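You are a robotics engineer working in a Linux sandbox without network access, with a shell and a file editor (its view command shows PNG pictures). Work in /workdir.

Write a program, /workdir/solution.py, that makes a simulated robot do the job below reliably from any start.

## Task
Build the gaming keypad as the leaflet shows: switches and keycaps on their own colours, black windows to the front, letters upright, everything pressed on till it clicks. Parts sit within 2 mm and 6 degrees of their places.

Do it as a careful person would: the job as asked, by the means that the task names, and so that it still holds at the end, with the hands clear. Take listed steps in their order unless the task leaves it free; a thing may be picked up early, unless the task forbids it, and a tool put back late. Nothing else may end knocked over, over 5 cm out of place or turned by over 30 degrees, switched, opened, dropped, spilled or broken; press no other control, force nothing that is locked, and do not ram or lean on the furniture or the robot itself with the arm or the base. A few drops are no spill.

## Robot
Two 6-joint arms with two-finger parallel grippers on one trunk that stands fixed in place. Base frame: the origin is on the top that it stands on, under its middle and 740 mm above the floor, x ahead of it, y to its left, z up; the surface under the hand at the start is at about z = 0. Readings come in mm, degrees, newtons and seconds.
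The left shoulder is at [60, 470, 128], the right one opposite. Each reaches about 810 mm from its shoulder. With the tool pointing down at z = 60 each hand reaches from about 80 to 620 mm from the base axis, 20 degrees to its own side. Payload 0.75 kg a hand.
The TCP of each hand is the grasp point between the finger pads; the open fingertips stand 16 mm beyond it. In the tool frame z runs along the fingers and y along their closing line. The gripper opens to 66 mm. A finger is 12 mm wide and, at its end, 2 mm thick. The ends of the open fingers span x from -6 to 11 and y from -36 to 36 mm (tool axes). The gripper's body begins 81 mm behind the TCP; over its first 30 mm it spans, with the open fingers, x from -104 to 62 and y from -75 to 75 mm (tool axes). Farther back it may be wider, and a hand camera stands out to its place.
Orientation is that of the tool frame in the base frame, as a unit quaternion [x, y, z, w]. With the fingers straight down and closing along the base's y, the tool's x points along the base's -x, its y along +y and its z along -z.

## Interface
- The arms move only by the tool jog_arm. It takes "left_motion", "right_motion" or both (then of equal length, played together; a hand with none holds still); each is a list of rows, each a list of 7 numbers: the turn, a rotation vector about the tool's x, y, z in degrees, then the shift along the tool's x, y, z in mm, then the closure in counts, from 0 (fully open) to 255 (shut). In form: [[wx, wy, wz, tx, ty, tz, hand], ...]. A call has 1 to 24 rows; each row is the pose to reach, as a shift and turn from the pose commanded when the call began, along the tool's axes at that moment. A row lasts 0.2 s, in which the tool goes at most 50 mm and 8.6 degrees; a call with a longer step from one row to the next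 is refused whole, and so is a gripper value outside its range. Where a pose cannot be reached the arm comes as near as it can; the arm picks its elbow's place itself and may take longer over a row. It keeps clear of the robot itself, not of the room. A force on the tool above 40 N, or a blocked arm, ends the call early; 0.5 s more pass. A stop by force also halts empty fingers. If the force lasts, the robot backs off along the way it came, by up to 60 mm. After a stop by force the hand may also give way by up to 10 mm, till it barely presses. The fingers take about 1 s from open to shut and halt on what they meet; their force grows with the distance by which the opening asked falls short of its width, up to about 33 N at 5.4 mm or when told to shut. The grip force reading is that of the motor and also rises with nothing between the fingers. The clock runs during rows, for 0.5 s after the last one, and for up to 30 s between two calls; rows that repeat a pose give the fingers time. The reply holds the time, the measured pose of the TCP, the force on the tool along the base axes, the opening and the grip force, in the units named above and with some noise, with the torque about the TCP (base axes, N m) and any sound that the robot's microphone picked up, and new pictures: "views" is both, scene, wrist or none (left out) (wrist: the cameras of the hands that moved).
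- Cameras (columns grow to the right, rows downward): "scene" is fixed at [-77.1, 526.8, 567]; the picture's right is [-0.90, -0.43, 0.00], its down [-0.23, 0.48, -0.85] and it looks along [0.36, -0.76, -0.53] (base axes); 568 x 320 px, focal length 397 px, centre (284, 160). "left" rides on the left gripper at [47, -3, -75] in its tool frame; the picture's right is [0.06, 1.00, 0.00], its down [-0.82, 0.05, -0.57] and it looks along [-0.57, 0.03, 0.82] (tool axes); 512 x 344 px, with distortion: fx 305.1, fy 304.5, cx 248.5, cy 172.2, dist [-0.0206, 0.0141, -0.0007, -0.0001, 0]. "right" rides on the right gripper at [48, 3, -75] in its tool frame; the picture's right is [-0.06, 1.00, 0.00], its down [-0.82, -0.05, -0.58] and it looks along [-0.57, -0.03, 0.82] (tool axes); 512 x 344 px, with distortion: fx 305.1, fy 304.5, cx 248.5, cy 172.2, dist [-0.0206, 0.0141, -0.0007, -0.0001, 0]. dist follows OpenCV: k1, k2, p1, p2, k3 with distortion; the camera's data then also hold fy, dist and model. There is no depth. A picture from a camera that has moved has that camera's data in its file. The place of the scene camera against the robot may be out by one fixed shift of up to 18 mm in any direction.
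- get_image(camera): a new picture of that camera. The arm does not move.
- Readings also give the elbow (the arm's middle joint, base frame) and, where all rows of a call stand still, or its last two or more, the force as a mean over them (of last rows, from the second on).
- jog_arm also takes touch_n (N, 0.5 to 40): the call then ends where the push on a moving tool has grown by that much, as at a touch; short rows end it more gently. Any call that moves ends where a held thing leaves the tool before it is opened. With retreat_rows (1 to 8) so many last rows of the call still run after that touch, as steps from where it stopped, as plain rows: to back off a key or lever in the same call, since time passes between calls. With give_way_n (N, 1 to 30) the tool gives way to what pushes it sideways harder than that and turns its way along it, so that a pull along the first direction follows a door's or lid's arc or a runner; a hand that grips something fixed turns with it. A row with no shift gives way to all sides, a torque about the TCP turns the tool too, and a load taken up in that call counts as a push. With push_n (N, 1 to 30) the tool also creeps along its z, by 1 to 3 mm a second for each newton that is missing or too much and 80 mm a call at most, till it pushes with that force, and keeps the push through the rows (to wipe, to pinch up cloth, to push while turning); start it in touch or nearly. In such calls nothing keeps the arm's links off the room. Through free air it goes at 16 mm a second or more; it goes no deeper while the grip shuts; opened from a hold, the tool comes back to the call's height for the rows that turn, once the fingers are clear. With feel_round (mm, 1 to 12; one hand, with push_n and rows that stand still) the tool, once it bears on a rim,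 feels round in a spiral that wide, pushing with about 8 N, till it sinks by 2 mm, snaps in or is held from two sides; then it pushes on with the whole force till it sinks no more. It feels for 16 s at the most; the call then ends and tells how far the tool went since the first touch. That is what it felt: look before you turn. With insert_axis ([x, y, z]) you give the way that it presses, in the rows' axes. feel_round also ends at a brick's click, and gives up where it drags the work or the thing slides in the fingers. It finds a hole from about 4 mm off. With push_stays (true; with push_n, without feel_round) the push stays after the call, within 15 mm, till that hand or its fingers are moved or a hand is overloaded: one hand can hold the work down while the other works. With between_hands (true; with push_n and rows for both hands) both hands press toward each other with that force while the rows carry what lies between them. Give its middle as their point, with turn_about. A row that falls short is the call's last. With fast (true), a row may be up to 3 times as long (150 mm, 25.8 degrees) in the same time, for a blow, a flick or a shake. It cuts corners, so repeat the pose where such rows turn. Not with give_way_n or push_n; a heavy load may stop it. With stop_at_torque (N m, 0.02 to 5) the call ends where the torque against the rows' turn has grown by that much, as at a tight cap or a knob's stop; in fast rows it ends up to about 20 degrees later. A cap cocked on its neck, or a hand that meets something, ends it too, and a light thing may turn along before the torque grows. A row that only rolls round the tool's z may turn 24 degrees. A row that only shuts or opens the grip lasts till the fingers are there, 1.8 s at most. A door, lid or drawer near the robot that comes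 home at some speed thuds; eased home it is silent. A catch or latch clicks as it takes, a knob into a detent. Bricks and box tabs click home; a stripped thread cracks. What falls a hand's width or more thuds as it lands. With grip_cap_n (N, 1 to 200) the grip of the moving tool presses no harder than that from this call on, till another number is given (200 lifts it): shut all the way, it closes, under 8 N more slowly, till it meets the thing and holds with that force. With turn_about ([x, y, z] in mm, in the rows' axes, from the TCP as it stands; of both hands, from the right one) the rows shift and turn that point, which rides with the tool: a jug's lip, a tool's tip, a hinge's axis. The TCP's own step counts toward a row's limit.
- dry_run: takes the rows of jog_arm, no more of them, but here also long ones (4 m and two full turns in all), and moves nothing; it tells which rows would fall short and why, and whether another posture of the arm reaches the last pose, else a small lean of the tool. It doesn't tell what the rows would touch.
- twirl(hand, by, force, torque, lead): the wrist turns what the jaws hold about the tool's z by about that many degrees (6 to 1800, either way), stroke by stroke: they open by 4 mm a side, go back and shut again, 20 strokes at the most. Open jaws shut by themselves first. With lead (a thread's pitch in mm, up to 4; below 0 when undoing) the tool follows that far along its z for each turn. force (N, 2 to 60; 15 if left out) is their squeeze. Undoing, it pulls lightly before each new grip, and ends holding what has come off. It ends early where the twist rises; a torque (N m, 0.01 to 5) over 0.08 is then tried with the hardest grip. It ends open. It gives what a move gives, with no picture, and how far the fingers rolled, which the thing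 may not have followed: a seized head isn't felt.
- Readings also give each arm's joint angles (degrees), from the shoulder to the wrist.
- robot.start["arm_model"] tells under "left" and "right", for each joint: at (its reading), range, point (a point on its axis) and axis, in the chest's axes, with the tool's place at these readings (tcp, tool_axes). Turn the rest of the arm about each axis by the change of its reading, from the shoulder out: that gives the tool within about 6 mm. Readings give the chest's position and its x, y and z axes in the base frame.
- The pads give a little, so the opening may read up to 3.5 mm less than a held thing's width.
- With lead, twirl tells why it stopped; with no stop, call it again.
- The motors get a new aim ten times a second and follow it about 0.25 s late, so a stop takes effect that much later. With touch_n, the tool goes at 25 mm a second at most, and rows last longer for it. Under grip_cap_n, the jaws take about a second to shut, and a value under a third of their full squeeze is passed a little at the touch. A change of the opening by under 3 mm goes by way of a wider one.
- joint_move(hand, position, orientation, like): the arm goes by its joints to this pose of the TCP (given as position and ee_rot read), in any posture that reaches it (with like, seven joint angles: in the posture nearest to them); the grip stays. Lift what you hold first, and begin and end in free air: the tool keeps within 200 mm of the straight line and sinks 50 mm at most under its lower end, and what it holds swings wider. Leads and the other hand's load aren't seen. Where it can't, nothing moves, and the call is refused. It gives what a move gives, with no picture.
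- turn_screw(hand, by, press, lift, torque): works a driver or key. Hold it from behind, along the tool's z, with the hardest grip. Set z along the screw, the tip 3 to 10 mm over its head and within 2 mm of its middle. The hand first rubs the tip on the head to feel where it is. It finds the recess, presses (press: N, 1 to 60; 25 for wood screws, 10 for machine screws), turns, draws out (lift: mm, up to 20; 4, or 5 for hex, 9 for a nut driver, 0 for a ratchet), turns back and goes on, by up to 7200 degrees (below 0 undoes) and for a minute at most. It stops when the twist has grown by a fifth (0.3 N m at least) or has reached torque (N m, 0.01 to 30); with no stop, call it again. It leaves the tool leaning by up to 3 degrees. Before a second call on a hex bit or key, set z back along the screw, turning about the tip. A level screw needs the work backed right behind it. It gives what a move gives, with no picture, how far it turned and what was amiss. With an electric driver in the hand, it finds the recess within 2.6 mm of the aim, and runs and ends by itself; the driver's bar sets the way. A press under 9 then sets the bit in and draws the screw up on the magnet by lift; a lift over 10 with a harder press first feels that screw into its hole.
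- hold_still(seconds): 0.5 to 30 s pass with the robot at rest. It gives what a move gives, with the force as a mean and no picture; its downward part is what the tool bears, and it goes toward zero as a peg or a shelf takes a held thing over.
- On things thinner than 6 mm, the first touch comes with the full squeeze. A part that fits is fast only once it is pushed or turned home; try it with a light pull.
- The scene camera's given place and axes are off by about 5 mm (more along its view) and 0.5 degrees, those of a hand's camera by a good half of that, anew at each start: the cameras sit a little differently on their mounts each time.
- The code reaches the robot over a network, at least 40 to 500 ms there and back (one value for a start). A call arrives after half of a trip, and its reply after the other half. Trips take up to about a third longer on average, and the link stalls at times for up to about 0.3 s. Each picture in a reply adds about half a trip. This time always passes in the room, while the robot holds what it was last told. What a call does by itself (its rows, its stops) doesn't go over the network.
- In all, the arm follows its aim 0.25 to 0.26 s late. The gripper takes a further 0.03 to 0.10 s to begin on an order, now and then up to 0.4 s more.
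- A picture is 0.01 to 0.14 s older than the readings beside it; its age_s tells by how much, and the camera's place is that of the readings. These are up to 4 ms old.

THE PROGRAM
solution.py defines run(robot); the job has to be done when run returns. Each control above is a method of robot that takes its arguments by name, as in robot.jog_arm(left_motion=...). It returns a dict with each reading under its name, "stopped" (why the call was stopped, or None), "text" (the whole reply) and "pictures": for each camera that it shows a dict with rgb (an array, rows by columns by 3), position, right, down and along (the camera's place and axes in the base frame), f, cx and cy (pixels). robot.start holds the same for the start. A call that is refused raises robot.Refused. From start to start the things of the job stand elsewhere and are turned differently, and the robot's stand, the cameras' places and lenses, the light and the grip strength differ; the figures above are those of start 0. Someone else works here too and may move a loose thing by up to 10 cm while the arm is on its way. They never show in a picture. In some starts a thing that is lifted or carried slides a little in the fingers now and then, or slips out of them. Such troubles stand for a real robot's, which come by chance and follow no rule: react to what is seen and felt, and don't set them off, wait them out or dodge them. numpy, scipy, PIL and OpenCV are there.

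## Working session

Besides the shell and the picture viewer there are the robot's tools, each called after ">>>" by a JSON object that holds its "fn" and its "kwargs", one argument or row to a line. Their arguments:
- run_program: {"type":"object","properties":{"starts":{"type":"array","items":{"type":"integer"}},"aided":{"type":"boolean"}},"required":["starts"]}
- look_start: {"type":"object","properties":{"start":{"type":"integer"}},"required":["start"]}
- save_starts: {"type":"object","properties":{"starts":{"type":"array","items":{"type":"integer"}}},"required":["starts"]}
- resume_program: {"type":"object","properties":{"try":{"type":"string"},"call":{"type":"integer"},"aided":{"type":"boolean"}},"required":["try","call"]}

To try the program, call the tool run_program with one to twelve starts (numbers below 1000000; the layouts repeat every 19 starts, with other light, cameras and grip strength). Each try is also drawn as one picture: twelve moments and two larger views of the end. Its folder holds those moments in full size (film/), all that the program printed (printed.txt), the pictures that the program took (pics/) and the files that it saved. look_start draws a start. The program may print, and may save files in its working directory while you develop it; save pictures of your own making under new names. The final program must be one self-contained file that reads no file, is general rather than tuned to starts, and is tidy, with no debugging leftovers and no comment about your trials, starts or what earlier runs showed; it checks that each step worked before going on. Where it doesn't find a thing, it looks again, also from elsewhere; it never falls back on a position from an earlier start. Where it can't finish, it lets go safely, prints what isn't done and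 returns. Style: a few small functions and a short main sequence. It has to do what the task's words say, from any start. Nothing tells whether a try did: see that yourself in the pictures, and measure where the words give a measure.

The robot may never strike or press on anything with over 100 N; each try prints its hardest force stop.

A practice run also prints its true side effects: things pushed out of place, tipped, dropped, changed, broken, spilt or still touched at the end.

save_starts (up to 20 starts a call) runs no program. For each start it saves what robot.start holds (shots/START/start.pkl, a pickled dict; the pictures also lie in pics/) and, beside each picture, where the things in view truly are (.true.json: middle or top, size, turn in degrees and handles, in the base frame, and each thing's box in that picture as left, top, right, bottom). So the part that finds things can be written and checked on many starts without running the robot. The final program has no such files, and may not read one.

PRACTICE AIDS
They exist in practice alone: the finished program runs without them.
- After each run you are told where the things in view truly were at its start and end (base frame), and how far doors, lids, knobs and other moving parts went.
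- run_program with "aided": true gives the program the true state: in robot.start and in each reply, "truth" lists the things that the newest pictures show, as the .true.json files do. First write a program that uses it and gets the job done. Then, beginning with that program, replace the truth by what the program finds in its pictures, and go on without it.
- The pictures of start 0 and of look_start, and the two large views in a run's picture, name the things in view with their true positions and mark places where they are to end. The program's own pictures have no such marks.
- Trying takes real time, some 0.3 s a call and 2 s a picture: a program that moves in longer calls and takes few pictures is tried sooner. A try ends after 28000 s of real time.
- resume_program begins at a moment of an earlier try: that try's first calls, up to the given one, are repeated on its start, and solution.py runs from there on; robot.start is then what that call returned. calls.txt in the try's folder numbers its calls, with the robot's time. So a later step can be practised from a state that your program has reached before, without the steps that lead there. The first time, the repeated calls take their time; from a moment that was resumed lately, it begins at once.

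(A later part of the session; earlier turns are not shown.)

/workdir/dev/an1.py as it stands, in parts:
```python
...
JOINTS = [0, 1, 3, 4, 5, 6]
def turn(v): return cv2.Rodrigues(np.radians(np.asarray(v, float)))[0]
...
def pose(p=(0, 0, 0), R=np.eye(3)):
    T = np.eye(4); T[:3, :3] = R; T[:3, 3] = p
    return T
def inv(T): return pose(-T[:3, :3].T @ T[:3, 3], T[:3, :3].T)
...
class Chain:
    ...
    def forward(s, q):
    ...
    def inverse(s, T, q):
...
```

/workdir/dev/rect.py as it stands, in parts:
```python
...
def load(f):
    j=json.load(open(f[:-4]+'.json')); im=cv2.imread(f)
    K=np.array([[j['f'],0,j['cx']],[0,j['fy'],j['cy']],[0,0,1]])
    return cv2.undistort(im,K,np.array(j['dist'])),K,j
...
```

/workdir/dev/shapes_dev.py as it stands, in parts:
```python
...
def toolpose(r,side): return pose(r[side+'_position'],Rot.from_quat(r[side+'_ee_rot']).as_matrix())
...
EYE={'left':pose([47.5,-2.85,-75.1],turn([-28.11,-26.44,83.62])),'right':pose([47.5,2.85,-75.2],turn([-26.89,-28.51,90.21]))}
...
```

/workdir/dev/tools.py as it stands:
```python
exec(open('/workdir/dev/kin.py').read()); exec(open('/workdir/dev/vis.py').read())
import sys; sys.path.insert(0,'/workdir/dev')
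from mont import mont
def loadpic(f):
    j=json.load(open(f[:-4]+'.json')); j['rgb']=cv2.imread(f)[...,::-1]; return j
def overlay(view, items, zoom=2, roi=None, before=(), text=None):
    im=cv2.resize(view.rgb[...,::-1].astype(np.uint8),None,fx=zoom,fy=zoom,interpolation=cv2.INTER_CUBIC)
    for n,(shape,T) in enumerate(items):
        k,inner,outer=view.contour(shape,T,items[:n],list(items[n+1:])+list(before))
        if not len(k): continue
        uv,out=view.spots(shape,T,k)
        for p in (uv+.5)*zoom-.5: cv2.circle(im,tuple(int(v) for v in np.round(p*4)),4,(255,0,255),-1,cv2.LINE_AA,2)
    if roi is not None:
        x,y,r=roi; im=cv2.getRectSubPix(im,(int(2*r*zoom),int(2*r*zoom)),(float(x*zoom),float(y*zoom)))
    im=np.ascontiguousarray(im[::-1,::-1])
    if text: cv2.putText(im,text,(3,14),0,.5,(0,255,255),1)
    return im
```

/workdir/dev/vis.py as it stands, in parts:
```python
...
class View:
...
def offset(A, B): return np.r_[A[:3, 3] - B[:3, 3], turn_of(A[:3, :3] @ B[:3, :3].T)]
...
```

View /workdir/start0/pics/000_scene.png

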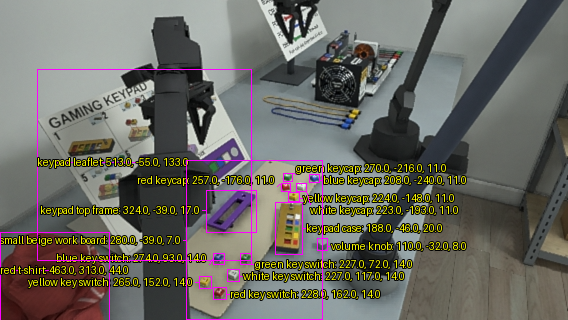

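```bash
cd /workdir; cat dev/fitparts.py; cat dev/mont.py; cat solution.py | tail -60; ls runs/007_start3 runs/007_start3/pics | head -80; cat shots/3/*.true.json | head -c 3000; ls shots/3 shots/3/*
```

```text
exec(open('dev/tools.py').read()); exec(open('dev/shapes_dev.py').read())
import glob
P=allparams()
truth={}
for t in json.load(open('shots/3/pics/000_scene.true.json'))['things']:
    n=short(t['name']); z={'case':22.5,'frame':13,'knob':6,'switch':11,'cap':6}.get(n.split()[-1])
    if z: truth[n]=pose([*t['centre'][:2],z],turn([0,0,t['yaw']]))
shapes={n:Shape(maker(n)[1](P),1.0) for n in truth}
OFF={'left':[2.2,1.8,3.3],'right':[-3.85,.3,-2.4]}
obs=[]
for f in ['003_start3/pics/%03d_left'%i for i in (7,8,9,12,13,14,15)]+['003_start3/pics/%03d_right'%i for i in (17,18)]+['007_start3/pics/%03d_left'%i for i in (3,4,6,7,8,11,12,15,16)]+['007_start3/pics/%03d_right'%i for i in (21,24,25,26)]:
    side=f.split('_')[-1]; v=View(loadpic('runs/'+f+'.png')); v.name=f
    tool=v.eye@inv(EYE[side]); v.mount=pose(-np.array(OFF[side]))@EYE[side]; v.eye=tool@v.mount; v.hand=hand_shape(35 if '026' in f else 66)
    if side=='left':
        c=tool[:3,3]; v.eye=pose(c+[0,-7.5,3.5],turn([-1.1,-3,0]))@pose(-c)@v.eye
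    hand=[(v.hand,v.eye@inv(v.mount))]
    vis=[n for n in truth if len(v.contour(shapes[n],truth[n],(),hand)[0])>40 and np.linalg.norm(truth[n][:3,3]-v.eye[:3,3])<230]
    # camera from all parts
    for it in range(3):
        A=[];B=[]
        for n in vis:
            if n in('knob',) or 'white' in n: continue
            T=search(v,shapes[n],truth[n],hand,R=(40,20,12)[it]); T,s,_=fit(v,shapes[n],T,[3,3,3,2,2,2] if n in('case','frame') else [3,3,.5,.5,.5,1],before=hand,reaches=(6,4,3))
            if s>.35: A.append(T[:3,3]); B.append(truth[n][:3,3])
        if A:
            from scipy.optimize import least_squares
            uv=v.project(np.array(A)); E=v.eye
            def res(d):
                v.eye=moved(E,d); return np.r_[(v.project(np.array(B))-uv).ravel(),d/[3,3,3,1,1,1]]
            v.eye=moved(E,least_squares(res,np.zeros(6),loss='soft_l1').x); hand=[(v.hand,v.eye@inv(v.mount))]
    print(f,vis,len(A))
    for n in vis:
        if n=='knob' and '012' not in f and '013' not in f: continue
        pre,mk=maker(n); obs.append(dict(view=v,T=truth[n],key=n,make=mk,pre=pre,spread=[.4,.4,.02 if n=='case' else .4,.05,.05,.4]))
free=['S_'+k for k in 'lo d fl ft h b tw td ty gw gd gy ww wd wy sa sb st'.split()]+['K_'+k for k in CAP]+['F_'+k for k in FRAME]+['N_'+k for k in KNOB]+['C_'+k for k in 'L W H sx sh ch'.split()]
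Ts=bundle2(obs,P,free,rounds=(8,6,5,4,3,3,2,2,2),sig=.7)
for n in Ts: print(n,offset(Ts[n],truth[n]))
pickle.dump((P,Ts,[(o['view'].name,o['view'].eye,o['key']) for o in obs]),open('my/parts.pkl','wb'))
obs.sort(key=lambda o:np.linalg.norm(o['T'][:3,3]-o['view'].eye[:3,3]))
ims=[]
for pre,cnt in (('S_',8),('K_',8),('N_',2)):
    for o in [o for o in obs if o['pre']==pre][:cnt]:
        v=o['view']; uv=v.project(o['T'][:3,3]+[0,0,5]); ims.append(overlay(v,[(Shape(o['make'](P),1),o['T'])],3,(*uv,42),text=v.name[:3]+v.name[-9:]))
mont(ims,6)
import sys, cv2, numpy as np, glob
def mont(ims, cols, scale=1.0, out='my/m.png'):
    ims=[cv2.resize(i,None,fx=scale,fy=scale,interpolation=cv2.INTER_CUBIC if scale>=1 else cv2.INTER_AREA) for i in ims]
    h=max(i.shape[0] for i in ims); w=max(i.shape[1] for i in ims)
    rows=(len(ims)+cols-1)//cols
    M=np.zeros((rows*h,cols*w,3),np.uint8)
    for k,i in enumerate(ims): M[k//cols*h:k//cols*h+i.shape[0],k%cols*w:k%cols*w+i.shape[1]]=i
    cv2.imwrite('/workdir/'+out,M)
if __name__=='__main__':
    cols=int(sys.argv[1]); sc=float(sys.argv[2]); rot=int(sys.argv[3])
    ims=[]
    for f in sys.argv[4:]:
        i=cv2.imread(f)
        if rot: i=np.ascontiguousarray(i[::-1,::-1])
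        cv2.putText(i,f.split('/')[-1][:-4],(3,12),0,0.4,(0,255,255),1)
        ims.append(i)
    mont(ims,cols,sc)
    pickle.dump(dict(log=LOG, start={k: v for k, v in robot.start.items() if k != 'pictures'}), open('log.pkl', 'wb'))
def project(pic, P):
    R = np.array([pic['right'], pic['down'], pic['along']]); c = (np.array(P) - pic['position']) @ R.T
    return c[..., :2] / c[..., 2:] * pic['f'] + [pic['cx'], pic['cy']]
def onplane(pic, uv, z):
    R = np.array([pic['right'], pic['down'], pic['along']])
    d = np.r_[(np.array(uv) - [pic['cx'], pic['cy']]) / pic['f'], 1] @ R
    return pic['position'] + d * (z - pic['position'][2]) / d[2]
def blob(pic, hue, P):
    hsv = cv2.cvtColor(np.ascontiguousarray(pic['rgb']), cv2.COLOR_RGB2HSV).astype(int)
    m = ((np.abs((hsv[..., 0] - hue + 90) % 180 - 90) < 12) & (hsv[..., 1] > 130) & (hsv[..., 2] > 50)).astype(np.uint8)
    n, lab, st, c = cv2.connectedComponentsWithStats(m)
    uv = project(pic, P)
    k = min((k for k in range(1, n) if st[k, 4] > 150), key=lambda k: np.linalg.norm(c[k] - uv))
    return onplane(pic, st[k, :2] + st[k, 2:4] / 2, P[2])
def run(robot):
  try:
    L, R = Arm(robot, 'left'), Arm(robot, 'right')
    R.jm([250, -200, 150], down(0)); L.jm([243, 156, 130], down(0))
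    W = dict(views='wrist')
    # case from several sides
    L.go([255, 56, 95], down(0), **W)
    L.go([243, 56, 95], down(-45), **W)
    L.go([243, 56, 75], down(-90), **W)
    L.go([243, 26, 70], down(-90), **W)
    L.go([243, 56, 110], down(-135), **W)
    # low side views
    L.go([215, 120, 90], down(0))
    L.go([215, 30, 65], turn([0, -35, 0]) @ down(0), **W)
    L.go([205, 175, 50], turn([0, -38, 0]) @ down(0), **W)
    L.go([224, 175, 90], down(-90))
    L.go([224, 165, 45], down(-90), **W)
    P = blob(L.r['pictures']['left'], 68, [224, 165, 15]); print(P)
    L.go([P[0], P[1], 35], down(-90), **W)
    P = blob(L.r['pictures']['left'], 68, [224, 165, 15]); print(P)
    L.grip = 120
    L.go([P[0], P[1], 27], down(-90), step=5, **W)
    print(L.T[:3, 3], L.w)
    print(L.hand(255, **W)['text'][:400])
    L.go([P[0], P[1], 60], down(-90), **W)
    # keycap in the right hand
    R.go([215, -145, 50], turn([0, -38, 0]) @ down(0), **W)
    R.go([278, -121, 90], down(90))
    R.go([278, -121, 45], down(90), **W)
    P = blob(R.r['pictures']['right'], 68, [278, -121, 12]); print(P)
    R.go([P[0], P[1], 35], down(90), **W)
    P = blob(R.r['pictures']['right'], 68, [278, -121, 12]); print(P)
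    R.grip = 120
    R.go([P[0], P[1], 24], down(90), step=5, **W)
    print(R.T[:3, 3], R.w)
    R.hand(255, **W); print(R.w)
    R.go([P[0], P[1], 60], down(90), **W)
    # hands look at each other
    L.go([250, 80, 150], down(-90))
    L.go([250, 60, 150], turn([-45, 0, 0]) @ down(-90))
    R.go([250, -60, 150], down(90))
    R.go([250, -10, 140], turn([45, 0, 0]) @ down(90), views='both')
    L.pic()
  finally:
    save(robot)
runs/007_start3:
calls.txt
film
film.png
log.pkl
pics
printed.txt
solution.py

runs/007_start3/pics:
000_left.json
000_left.png
000_right.json
000_right.png
000_scene.json
000_scene.png
003_left.json
003_left.png
004_left.json
004_left.png
006_left.json
006_left.png
007_left.json
007_left.png
008_left.json
008_left.png
011_left.json
011_left.png
012_left.json
012_left.png
015_left.json
015_left.png
016_left.json
016_left.png
017_left.json
017_left.png
018_left.json
018_left.png
019_left.json
019_left.png
021_right.json
021_right.png
024_right.json
024_right.png
025_right.json
025_right.png
026_right.json
026_right.png
027_right.json
027_right.png
028_right.json
028_right.png
033_right.json
033_right.png
033_scene.json
033_scene.png
034_left.json
034_left.png
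shots/3/start.pkl

shots/3:
pics
start.pkl

shots/3/pics:
000_left.json
000_left.png
000_left.true.json
000_right.json
000_right.png
000_right.true.json
000_scene.json
000_scene.png
000_scene.true.jsoncat: 'shots/3/*.true.json': No such file or directory
```

```bash
cd /workdir; python3 dev/mont.py 3 1 1 runs/007_start3/pics/{003,006,007,015,016,017,018,019}_left.png runs/007_start3/pics/{025,026,027,028}_right.png; python3 -c "
import json
j=json.load(open('shots/3/pics/000_scene.true.json'))
for t in j['things']: print(t)
"
```

```text
{'name': 'keypad case', 'centre': [243.0, 56.0, 23.0], 'size': [132.0, 48.0, 34.0], 'yaw': -89.0, 'tilt': 0, 'foot_top_z': [6.0, 40.0], 'box': [293, 162, 353, 215]}
{'name': 'red key switch', 'centre': [222.0, 255.0, 14.0], 'size': [16.0, 16.0, 15.0], 'yaw': -89.0, 'tilt': 0, 'foot_top_z': [6.0, 21.0], 'box': [250, 135, 259, 143]}
{'name': 'yellow key switch', 'centre': [269.0, 233.0, 14.0], 'size': [16.0, 16.0, 15.0], 'yaw': -89.0, 'tilt': 0, 'foot_top_z': [6.0, 21.0], 'box': [272, 129, 281, 138]}
{'name': 'green key switch', 'centre': [224.0, 165.0, 14.0], 'size': [16.0, 16.0, 15.0], 'yaw': -89.0, 'tilt': 0, 'foot_top_z': [6.0, 21.0], 'box': [276, 157, 285, 167]}
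{'name': 'blue key switch', 'centre': [270.0, 188.0, 14.0], 'size': [16.0, 16.0, 15.0], 'yaw': -89.0, 'tilt': 0, 'foot_top_z': [6.0, 21.0], 'box': [285, 141, 294, 150]}
{'name': 'white key switch', 'centre': [208.0, 214.0, 14.0], 'size': [16.0, 16.0, 15.0], 'yaw': -9.0, 'tilt': 0, 'foot_top_z': [6.0, 21.0], 'box': [257, 148, 266, 157]}
{'name': 'red keycap', 'centre': [277.0, -76.0, 11.0], 'size': [18.0, 18.0, 10.0], 'yaw': -89.0, 'tilt': 0, 'foot_top_z': [6.0, 16.0], 'box': [373, 214, 386, 227]}
{'name': 'yellow keycap', 'centre': [228.0, -42.0, 11.0], 'size': [18.0, 18.0, 10.0], 'yaw': 96.0, 'tilt': 0, 'foot_top_z': [6.0, 16.0], 'box': [344, 218, 357, 230]}
{'name': 'green keycap', 'centre': [278.0, -121.0, 11.0], 'size': [18.0, 18.0, 10.0], 'yaw': -89.0, 'tilt': 0, 'foot_top_z': [6.0, 16.0], 'box': [391, 229, 404, 242]}
{'name': 'blue keycap', 'centre': [231.0, -145.0, 11.0], 'size': [18.0, 18.0, 10.0], 'yaw': -89.0, 'tilt': 0, 'foot_top_z': [6.0, 16.0], 'box': [385, 252, 398, 266]}
{'name': 'white keycap', 'centre': [213.0, -105.0, 11.0], 'size': [18.0, 18.0, 10.0], 'yaw': -148.0, 'tilt': 0, 'foot_top_z': [6.0, 16.0], 'box': [363, 244, 374, 256]}
{'name': 'keypad top frame', 'centre': [325.0, 57.0, 17.0], 'size': [132.0, 48.0, 8.0], 'yaw': -89.0, 'tilt': 0, 'foot_top_z': [13.0, 21.0], 'box': [320, 142, 379, 190]}
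{'name': 'volume knob', 'centre': [280.0, 150.0, 14.0], 'size': [20.0, 20.0, 15.0], 'yaw': 176.0, 'tilt': 0, 'foot_top_z': [6.0, 21.0], 'box': [300, 147, 309, 158]}
{'name': 'small beige work board', 'centre': [281.0, 56.0, 7.0], 'size': [480.0, 160.0, 13.0], 'yaw': -89.0, 'tilt': 0, 'foot_top_z': [0.0, 13.0], 'box': [237, 105, 448, 282]}
{'name': 'keypad leaflet', 'centre': [528.0, 74.0, 133.0], 'size': [420.0, 193.0, 265.0], 'yaw': -96.0, 'tilt': 0, 'foot_top_z': [0.0, 265.0], 'box': [317, 0, 542, 200]}
{'name': 'red t-shirt', 'centre': [463.0, 413.0, 44.0], 'corners': [[378.0, 514.0, 2.0], [399.0, 337.0, 61.0], [553.0, 342.0, 3.0], [527.0, 560.0, 7.0]], 'top_z': 144.0, 'box': [239, 16, 331, 86]}
```

View /workdir/my/m.png

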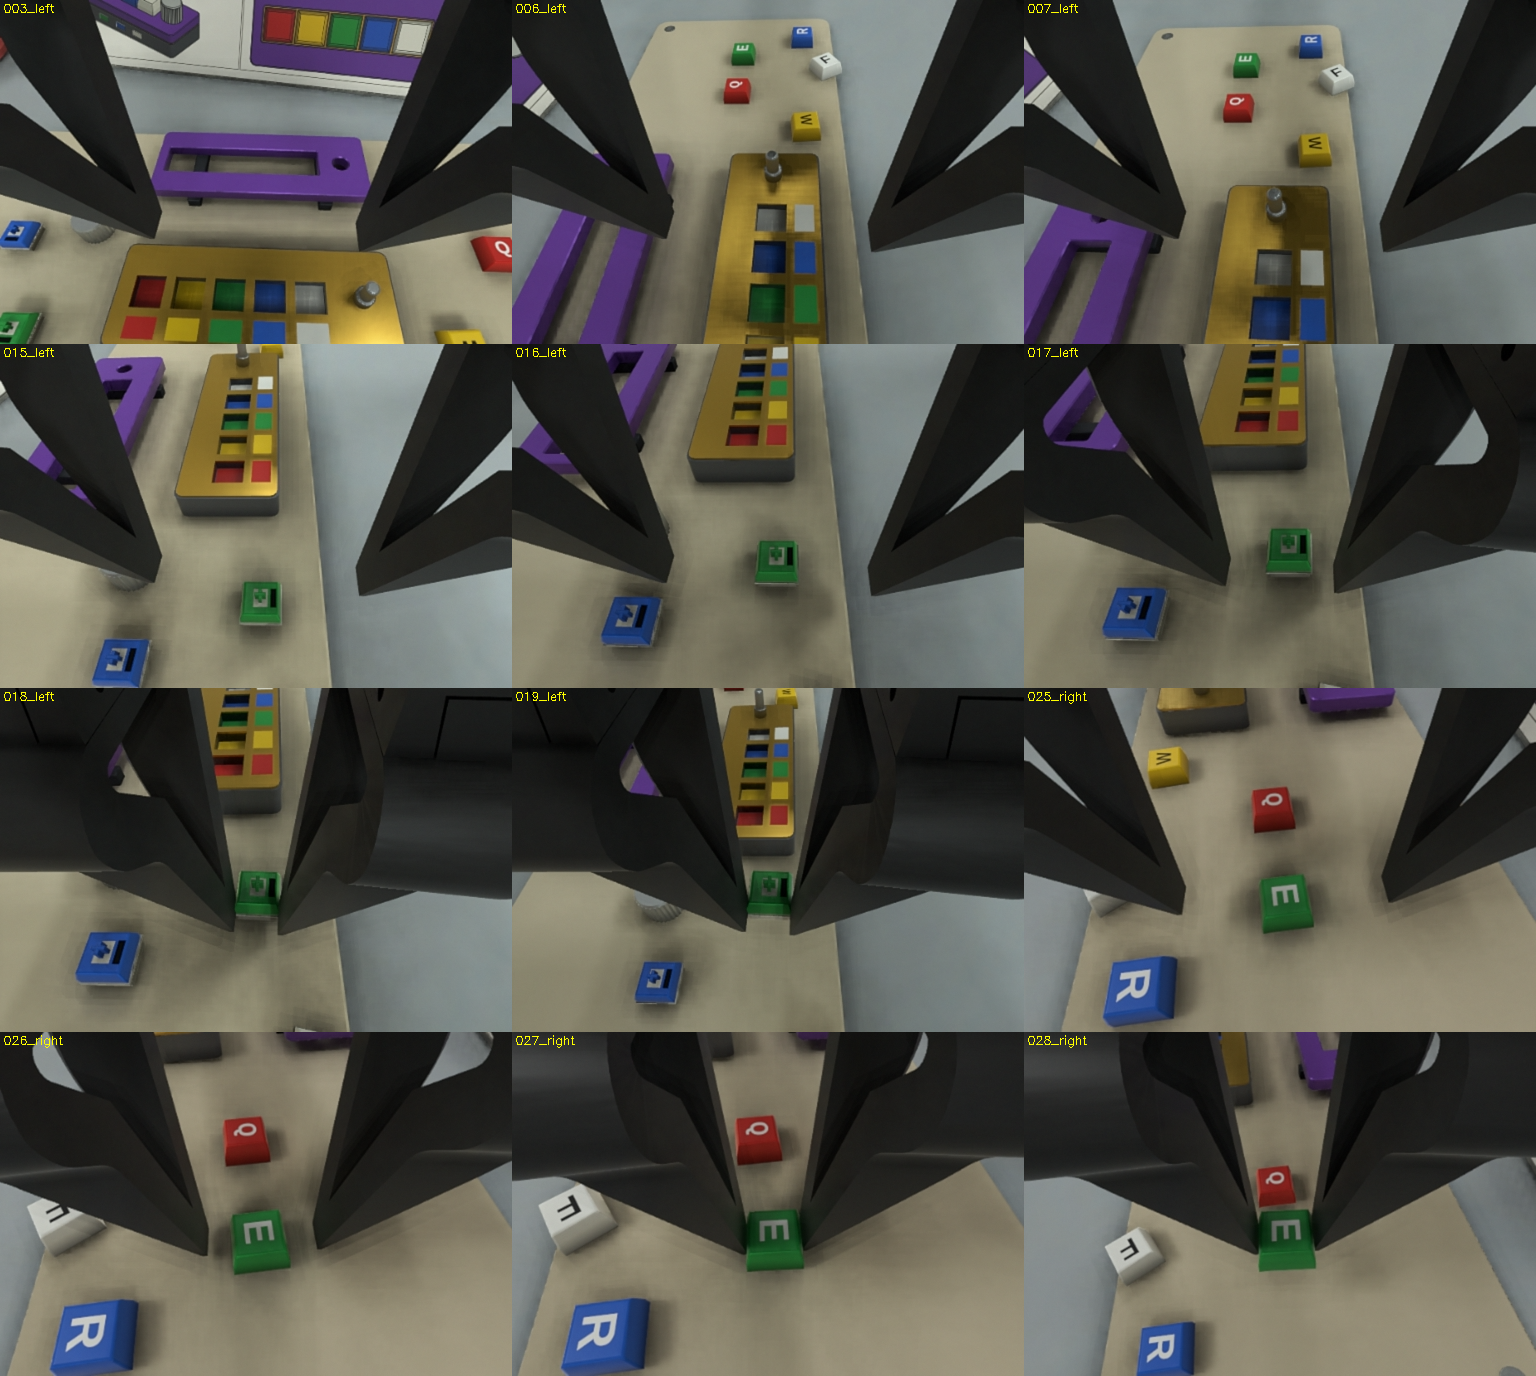

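```bash
cd /workdir; fc-list 2>/dev/null | head; find /usr/share/fonts -name "*.ttf" 2>/dev/null | head; python3 - <<'E'
exec(open('dev/tools.py').read()); exec(open('dev/shapes_dev.py').read())
P,Ts,obs=pickle.load(open('my/parts.pkl','rb'))
print({k:round(float(v),2) for k,v in P.items()})
L=pickle.load(open('runs/007_start3/log.pkl','rb'))
st=L['start']
for side in('left','right'):
    ch=Chain(st,side)
    for e in L['log']:
        if e['side']==side and side+'_position' in e['r']:
            r=e['r']; q=np.array(r[side+'_joint angles'])[JOINTS]; T=toolpose(r,side)
            print(side,offset(ch.forward(q)[0],T), r[side+'_position'],r[side+'_ee_rot'],[ (p['position'],p['along']) for p in e['pics'].values()][:1])
E
```

```text
{'C_L': 131.05, 'C_W': 46.2, 'C_r': 5.0, 'C_H': 17.12, 'C_rim': 0.5, 'C_x0': -50.2, 'C_pitch': 19.05, 'C_y0': 0.0, 'C_hole': 14.4, 'C_lw': 14.0, 'C_lh': 9.0, 'C_ly': -15.55, 'C_fw': 10.1, 'C_fh': 5.2, 'C_fz': -7.6, 'C_cd': 9.1, 'C_ch': 6.03, 'C_sx': 49.83, 'C_sd': 6.0, 'C_sh': 17.18, 'C_Wf': 48.0, 'S_lo': 13.62, 'S_d': 4.91, 'S_fl': 14.77, 'S_ft': 0.76, 'S_h': 6.07, 'S_b': 14.81, 'S_tw': 12.38, 'S_td': 11.93, 'S_ty': 0.2, 'S_gw': 6.88, 'S_gd': 5.28, 'S_gy': -0.03, 'S_ww': 7.12, 'S_wd': 2.07, 'S_wy': -4.72, 'S_sa': 3.88, 'S_sb': 1.11, 'S_st': 9.75, 'K_b': 18.09, 'K_tw': 15.28, 'K_td': 15.27, 'K_ty': -0.01, 'K_h': 9.15, 'K_sl': 0.01, 'F_L': 131.72, 'F_W': 47.82, 'F_r': 4.11, 'F_H': 6.96, 'F_ww': 95.89, 'F_wd': 19.29, 'F_wx': -12.12, 'F_hd': 10.57, 'F_hx': 49.94, 'N_d': 19.57, 'N_h': 14.22}
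left [ 0.33  0.29 -0.2   0.06  0.   -0.04] [290.1, 202.8, 280.2] [0.001, 1.0, 0.008, -0.007] [(array([-136.2, -275.2,  775.4]), array([ 0.4 ,  0.46, -0.79]))]
left [ 0.04  0.07 -0.23  0.05 -0.06  0.05] [244.3, 157.7, 128.3] [0.003, 1.0, 0.006, -0.003] []
left [ 0.22  0.24 -0.36  0.07  0.03  0.11] [253.9, 58.4, 93.0] [0.003, 1.0, 0.003, -0.002] [(array([207. ,  55.1, 168.1]), array([ 0.57,  0.04, -0.82]))]
left [ 0.23 -0.03  0.09  0.01 -0.1  -0.04] [243.0, 56.6, 93.4] [0.382, 0.924, 0.0, -0.001] [(array([208. ,  87.9, 168.4]), array([ 0.43, -0.38, -0.82]))]
left [-0.16 -0.27 -0.28 -0.06 -0.13 -0.09] [243.2, 56.1, 74.0] [0.707, 0.707, 0.001, -0.003] [(array([240.6, 103. , 148.9]), array([ 0.03, -0.57, -0.82]))]
left [ 0.22  0.06  0.17 -0.   -0.01  0.  ] [241.0, 28.1, 66.5] [0.708, 0.706, 0.001, -0.003] [(array([239. ,  75. , 141.8]), array([ 0.03, -0.57, -0.82]))]
left [-0.09  0.3  -0.25  0.04  0.07 -0.04] [243.2, 56.5, 108.6] [0.923, 0.385, 0.0, -0.001] [(array([275.3,  92.1, 183.5]), array([-0.38, -0.43, -0.82]))]
left [-0.29 -0.39  0.33 -0.02 -0.   -0.05] [215.8, 120.4, 91.3] [-0.002, 1.0, -0.001, 0.0] []
left [-0.22 -0.42  0.1  -0.08 -0.06 -0.14] [210.2, 30.7, 63.9] [0.001, 0.956, 0.0, 0.294] [(array([129.1,  27.8,  99. ]), array([ 0.94,  0.03, -0.35]))]
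left [ 0.1  -0.24  0.12 -0.09  0.05  0.06] [205.4, 170.8, 53.7] [-0.002, 0.946, -0.004, 0.325] [(array([122.3, 167.9,  83.4]), array([ 0.96,  0.03, -0.29]))]
left [-0.29 -0.44 -0.03 -0.11 -0.06 -0.03] [224.7, 175.7, 91.6] [0.705, 0.709, 0.0, 0.002] []
left [ 0.44 -0.13  0.13 -0.06 -0.1  -0.04] [225.6, 165.6, 47.1] [0.707, 0.708, -0.001, 0.001] [(array([223.2, 213.2, 121.7]), array([ 0.04, -0.58, -0.82]))]
left [ 0.12  0.37 -0.21 -0.13  0.05  0.18] [227.2, 176.3, 35.4] [0.706, 0.708, 0.001, -0.001] [(array([224.6, 223.6, 110. ]), array([ 0.04, -0.57, -0.82]))]
left [ 0.16  0.25 -0.17  0.03 -0.01  0.02] [227.8, 176.4, 28.4] [0.707, 0.707, 0.001, 0.0] [(array([225.2, 223.6, 103.4]), array([ 0.04, -0.57, -0.82]))]
left [ 0.09  0.16 -0.08  0.11 -0.    0.05] [227.4, 176.2, 27.9] [0.71, 0.705, -0.001, 0.001] [(array([225.5, 223.6, 102.8]), array([ 0.03, -0.58, -0.82]))]
left [ 0.3  -0.09 -0.2   0.02 -0.02 -0.04] [226.6, 176.3, 60.8] [0.707, 0.708, -0.001, 0.002] [(array([224.3, 224.1, 135.4]), array([ 0.04, -0.58, -0.82]))]
left [ 0.06 -0.05  0.08 -0.01  0.07  0.02] [247.5, 79.4, 148.0] [0.707, 0.707, 0.001, 0.001] []
left [ 0.12 -0.32 -0.31 -0.05 -0.   -0.04] [246.5, 80.2, 147.4] [0.708, 0.706, -0.001, -0.005] []
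right [-0.06 -0.3   0.11 -0.05 -0.03 -0.02] [340.1, -87.2, 216.9] [-0.005, 1.0, -0.008, -0.006] [(array([-136.2, -275.2,  775.4]), array([ 0.4 ,  0.46, -0.79]))]
right [ 0.1   0.1   0.45 -0.02 -0.07 -0.01] [251.2, -200.6, 143.2] [0.0, 1.0, -0.011, -0.007] []
right [-0.27  0.12  0.04  0.08  0.02  0.05] [213.6, -143.0, 50.0] [0.002, 0.947, 0.001, 0.321] [(array([ 129.8, -140.4,   81. ]), array([ 0.95, -0.04, -0.3 ]))]
right [-0.23 -0.03 -0.04  0.11 -0.03 -0.  ] [279.1, -122.3, 89.1] [-0.706, 0.708, -0.002, -0.001] []
right [-0.02 -0.25  0.16 -0.08 -0.02 -0.01] [279.6, -120.3, 45.3] [-0.707, 0.708, 0.0, 0.0] [(array([ 276.8, -168.2,  120.8]), array([ 0.04,  0.57, -0.82]))]
right [ 0.24 -0.29 -0.07  0.01 -0.04 -0.06] [276.3, -114.4, 34.4] [0.708, -0.706, -0.001, 0.001] [(array([ 273.7, -162.3,  109.6]), array([ 0.03,  0.57, -0.82]))]
right [-0.11 -0.07  0.12 -0.12 -0.07  0.  ] [277.4, -112.3, 24.3] [0.708, -0.706, 0.0, -0.001] [(array([ 274.5, -160.4,   99.8]), array([ 0.04,  0.57, -0.82]))]
right [-0.11  0.13  0.32  0.04  0.1   0.  ] [277.4, -112.5, 24.1] [0.708, -0.706, 0.002, -0.001] [(array([ 274.5, -160.5,   99.6]), array([ 0.04,  0.57, -0.82]))]
right [ 0.14  0.28 -0.38 -0.01 -0.04  0.06] [276.5, -113.2, 58.1] [-0.706, 0.708, -0.001, -0.003] [(array([ 273.8, -160.6,  133.7]), array([ 0.03,  0.57, -0.82]))]
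right [-0.26  0.15 -0.53 -0.03  0.08 -0.05] [262.1, -80.6, 103.1] [0.708, -0.706, 0.004, 0.006] []
right [ 0.39 -0.36  0.29  0.1  -0.02 -0.06] [255.8, -30.1, 85.1] [0.666, -0.649, -0.265, -0.254] [(array([-136.2, -275.2,  775.4]), array([ 0.4 ,  0.46, -0.79]))]
```

```bash
cd /workdir; cat > dev/an2.py <<'E'
exec(open('dev/tools.py').read()); exec(open('dev/shapes_dev.py').read())
from scipy.optimize import least_squares
P,Ts,obs=pickle.load(open('my/parts.pkl','rb'))
st=pickle.load(open('runs/007_start3/log.pkl','rb'))['start']
OFF={'left':[2.2,1.8,3.3],'right':[-3.85,.3,-2.4]}
eyes={}; cnt={}
for n,E,k in obs: eyes[n]=E; cnt.setdefault(n,[]).append(k)
print(open('runs/007_start3/pics/007_left.json').read())
for side in('left','right'):
    ch=Chain(st,side); mount=pose(-np.array(OFF[side]))@EYE[side]; q0=np.array(st[side+'_joint angles'])[JOINTS]
    D=[]
    for n,E in eyes.items():
        if side not in n: continue
        v=View(loadpic('runs/'+n+'.png')); T=v.eye@inv(EYE[side]); q=ch.inverse(T,q0)
        D.append((n,q,E@inv(mount))); print(n[:3],n[-9:],q,offset(E@inv(mount),T),len(cnt[n]))
    def res(x): return np.concatenate([offset(Tt,ch.forward(q+x[:6])[0]@pose(x[6:9],turn(x[9:12])))/[1,1,1,.4,.4,.4] for n,q,Tt in D]+[x/[2,2,2,2,2,2,1,1,1,.3,.3,.3]])
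    r=least_squares(res,np.zeros(12),loss='soft_l1'); print(r.x); print((r.fun[:-12].reshape(-1,6)*[1,1,1,.4,.4,.4]))
E
python3 dev/an2.py
```

```text
{"position": [239.0, 75.0, 141.8], "right": [0.9984, 0.0557, -0.0022], "down": [0.047, -0.8196, 0.571], "along": [0.03, -0.5702, -0.8209], "f": 305.1, "cx": 248.5, "cy": 172.2, "fy": 304.5, "dist": [-0.0206, 0.0141, -0.0007, -0.0001, 0], "model": "radial", "age_s": 0.08}
003 /007_left [65.73 19.79 84.15 -0.3  76.04 66.16] [-1.5  -5.16  0.12 -0.74 -2.85  0.36] 3
003 /008_left [65.96 23.01 87.35  0.06 67.86 66.02] [-2.64 -5.56  0.58 -0.73 -2.52  0.03] 3
003 /009_left [67.58 28.69 81.28  0.24 70.86 66.37] [-2.23 -4.57  0.5  -0.79 -2.54  0.12] 3
003 /012_left [ 55.49  14.52 104.49   0.13  61.21  55.07] [-0.34 -7.28 -0.76 -0.2  -2.92 -0.26] 5
003 /013_left [ 59.44   8.09 116.69   0.07  54.75  59.16] [-0.44 -6.23  0.37 -0.54 -2.44 -0.56] 7
003 /014_left [ 53.91  -0.97 128.52   0.29  52.04  54.12] [-0.28 -5.94  0.1  -0.33 -2.32 -0.65] 5
003 /015_left [ 54.39  -3.44 110.83   0.07  73.54  54.16] [ 0.14 -2.64 -1.78 -0.42 -2.83 -0.  ] 2
007 /003_left [64.71 22.6  84.75  0.12 72.99 64.3 ] [-2.54 -3.21  0.75 -0.7  -2.72  0.18] 4
007 /004_left [66.05 21.85 85.87  0.04 72.34 21.04] [-2.05 -6.27  0.08 -1.1  -2.66  0.56] 2
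007 /006_left [ 66.16  23.32  87.49  -0.1   69.47 -23.91] [-2.55 -6.09  0.76 -0.98 -2.27  0.29] 3
007 /007_left [ 67.68  28.46  80.44   0.02  71.47 -22.62] [-2.29 -4.37  0.57 -0.86 -2.29  0.25] 5
007 /008_left [ 66.05  21.05  84.12  -0.05  74.93 -68.71] [-3.43 -7.02 -0.11 -0.79 -2.38  0.48] 3
007 /011_left [ 85.02  24.62  94.74 -38.88  63.17 103.68] [-7.64 -9.32  3.35 -1.96 -0.96 -1.4 ] 4
007 /012_left [ 85.54   4.98 129.65 -49.47  53.57 119.18] [ -7.67 -13.41   2.67  -2.16  -0.46  -1.94] 7
007 /015_left [ 61.37   7.79 116.88   0.04  55.18 -28.65] [-2.07 -5.64  1.31 -1.03 -2.05 -0.54] 4
007 /016_left [ 60.32   7.92 119.51  -0.04  52.65 -29.48] [-2.24 -6.16  0.52 -0.95 -2.17 -0.59] 4
[ 1.46 -0.26  0.4  -2.04 -1.73  2.24 -0.43 -0.   -0.2  -0.02 -0.2  -0.03]
[[ 0.61  0.64 -0.31 -0.04 -0.22  0.08]
 [ 0.08  0.4  -0.06  0.02 -0.03 -0.04]
 [ 0.87  1.48  0.02 -0.02  0.04  0.03]
 [ 0.28 -1.72 -1.06  0.15 -0.36 -0.05]
 [ 0.01 -1.21  0.11  0.04 -0.04 -0.18]
 [-1.25 -1.66  0.06  0.07  0.08 -0.2 ]
 [-1.33  1.58 -1.56 -0.22 -0.11 -0.17]
 [-0.27  2.71  0.34 -0.05 -0.1   0.01]
 [ 0.44 -0.13 -0.36 -0.24 -0.11  0.4 ]
 [ 0.39  0.23  0.31 -0.03  0.11  0.25]
 [ 1.29  2.14  0.05  0.15  0.09  0.14]
 [-0.43 -0.9  -0.51  0.09 -0.08  0.25]
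 [-0.02 -0.03  0.04  0.42  0.5   0.15]
 [-1.3  -3.97  1.04  0.15  0.24  0.1 ]
 [-1.1  -0.26  1.1  -0.16  0.16 -0.16]
 [-1.37 -0.79  0.31 -0.09  0.01 -0.13]]
003 017_right [62.63 12.57 94.47 -0.22 73.33 62.47] [ 0.66 -5.29  1.54 -1.33  0.7  -2.76] 4
003 018_right [62.59 19.52 98.81 -0.19 60.86 62.65] [ 1.45 -3.42  2.13 -1.53  0.57 -2.65] 5
007 021_right [ 84.45   9.66 123.45 -48.31  54.15 116.57] [ 6.93 -5.77  1.76  0.96 -0.05 -3.84] 3
007 024_right [ 57.87  18.58 101.03  -0.16  60.5  -31.98] [ 1.82 -3.45  1.8  -1.32  0.94 -2.69] 4
007 025_right [ 58.64  20.16 100.95   0.    58.98 -31.47] [ 1.85 -4.32  0.94 -1.35  0.94 -2.75] 4
007 026_right [ 58.76  21.44 101.07  -0.28  57.52 -31.2 ] [ 1.56 -3.29  0.41 -1.33  0.86 -2.7 ] 4
[-0.56  0.19 -0.7   0.32  1.98  2.04 -0.21 -0.58  0.68  0.09  0.08  0.03]
[[-0.48 -0.31 -0.03 -0.07 -0.3  -0.03]
 [-0.1   1.28  0.99 -0.29 -0.45  0.14]
 [ 1.14 -1.19 -0.92  0.66  0.56 -0.29]
 [ 0.27  0.47  0.61 -0.12  0.03  0.1 ]
 [ 0.19 -0.44 -0.19 -0.13  0.04  0.04]
 [-0.18  0.59 -0.66 -0.11 -0.02  0.11]]
```

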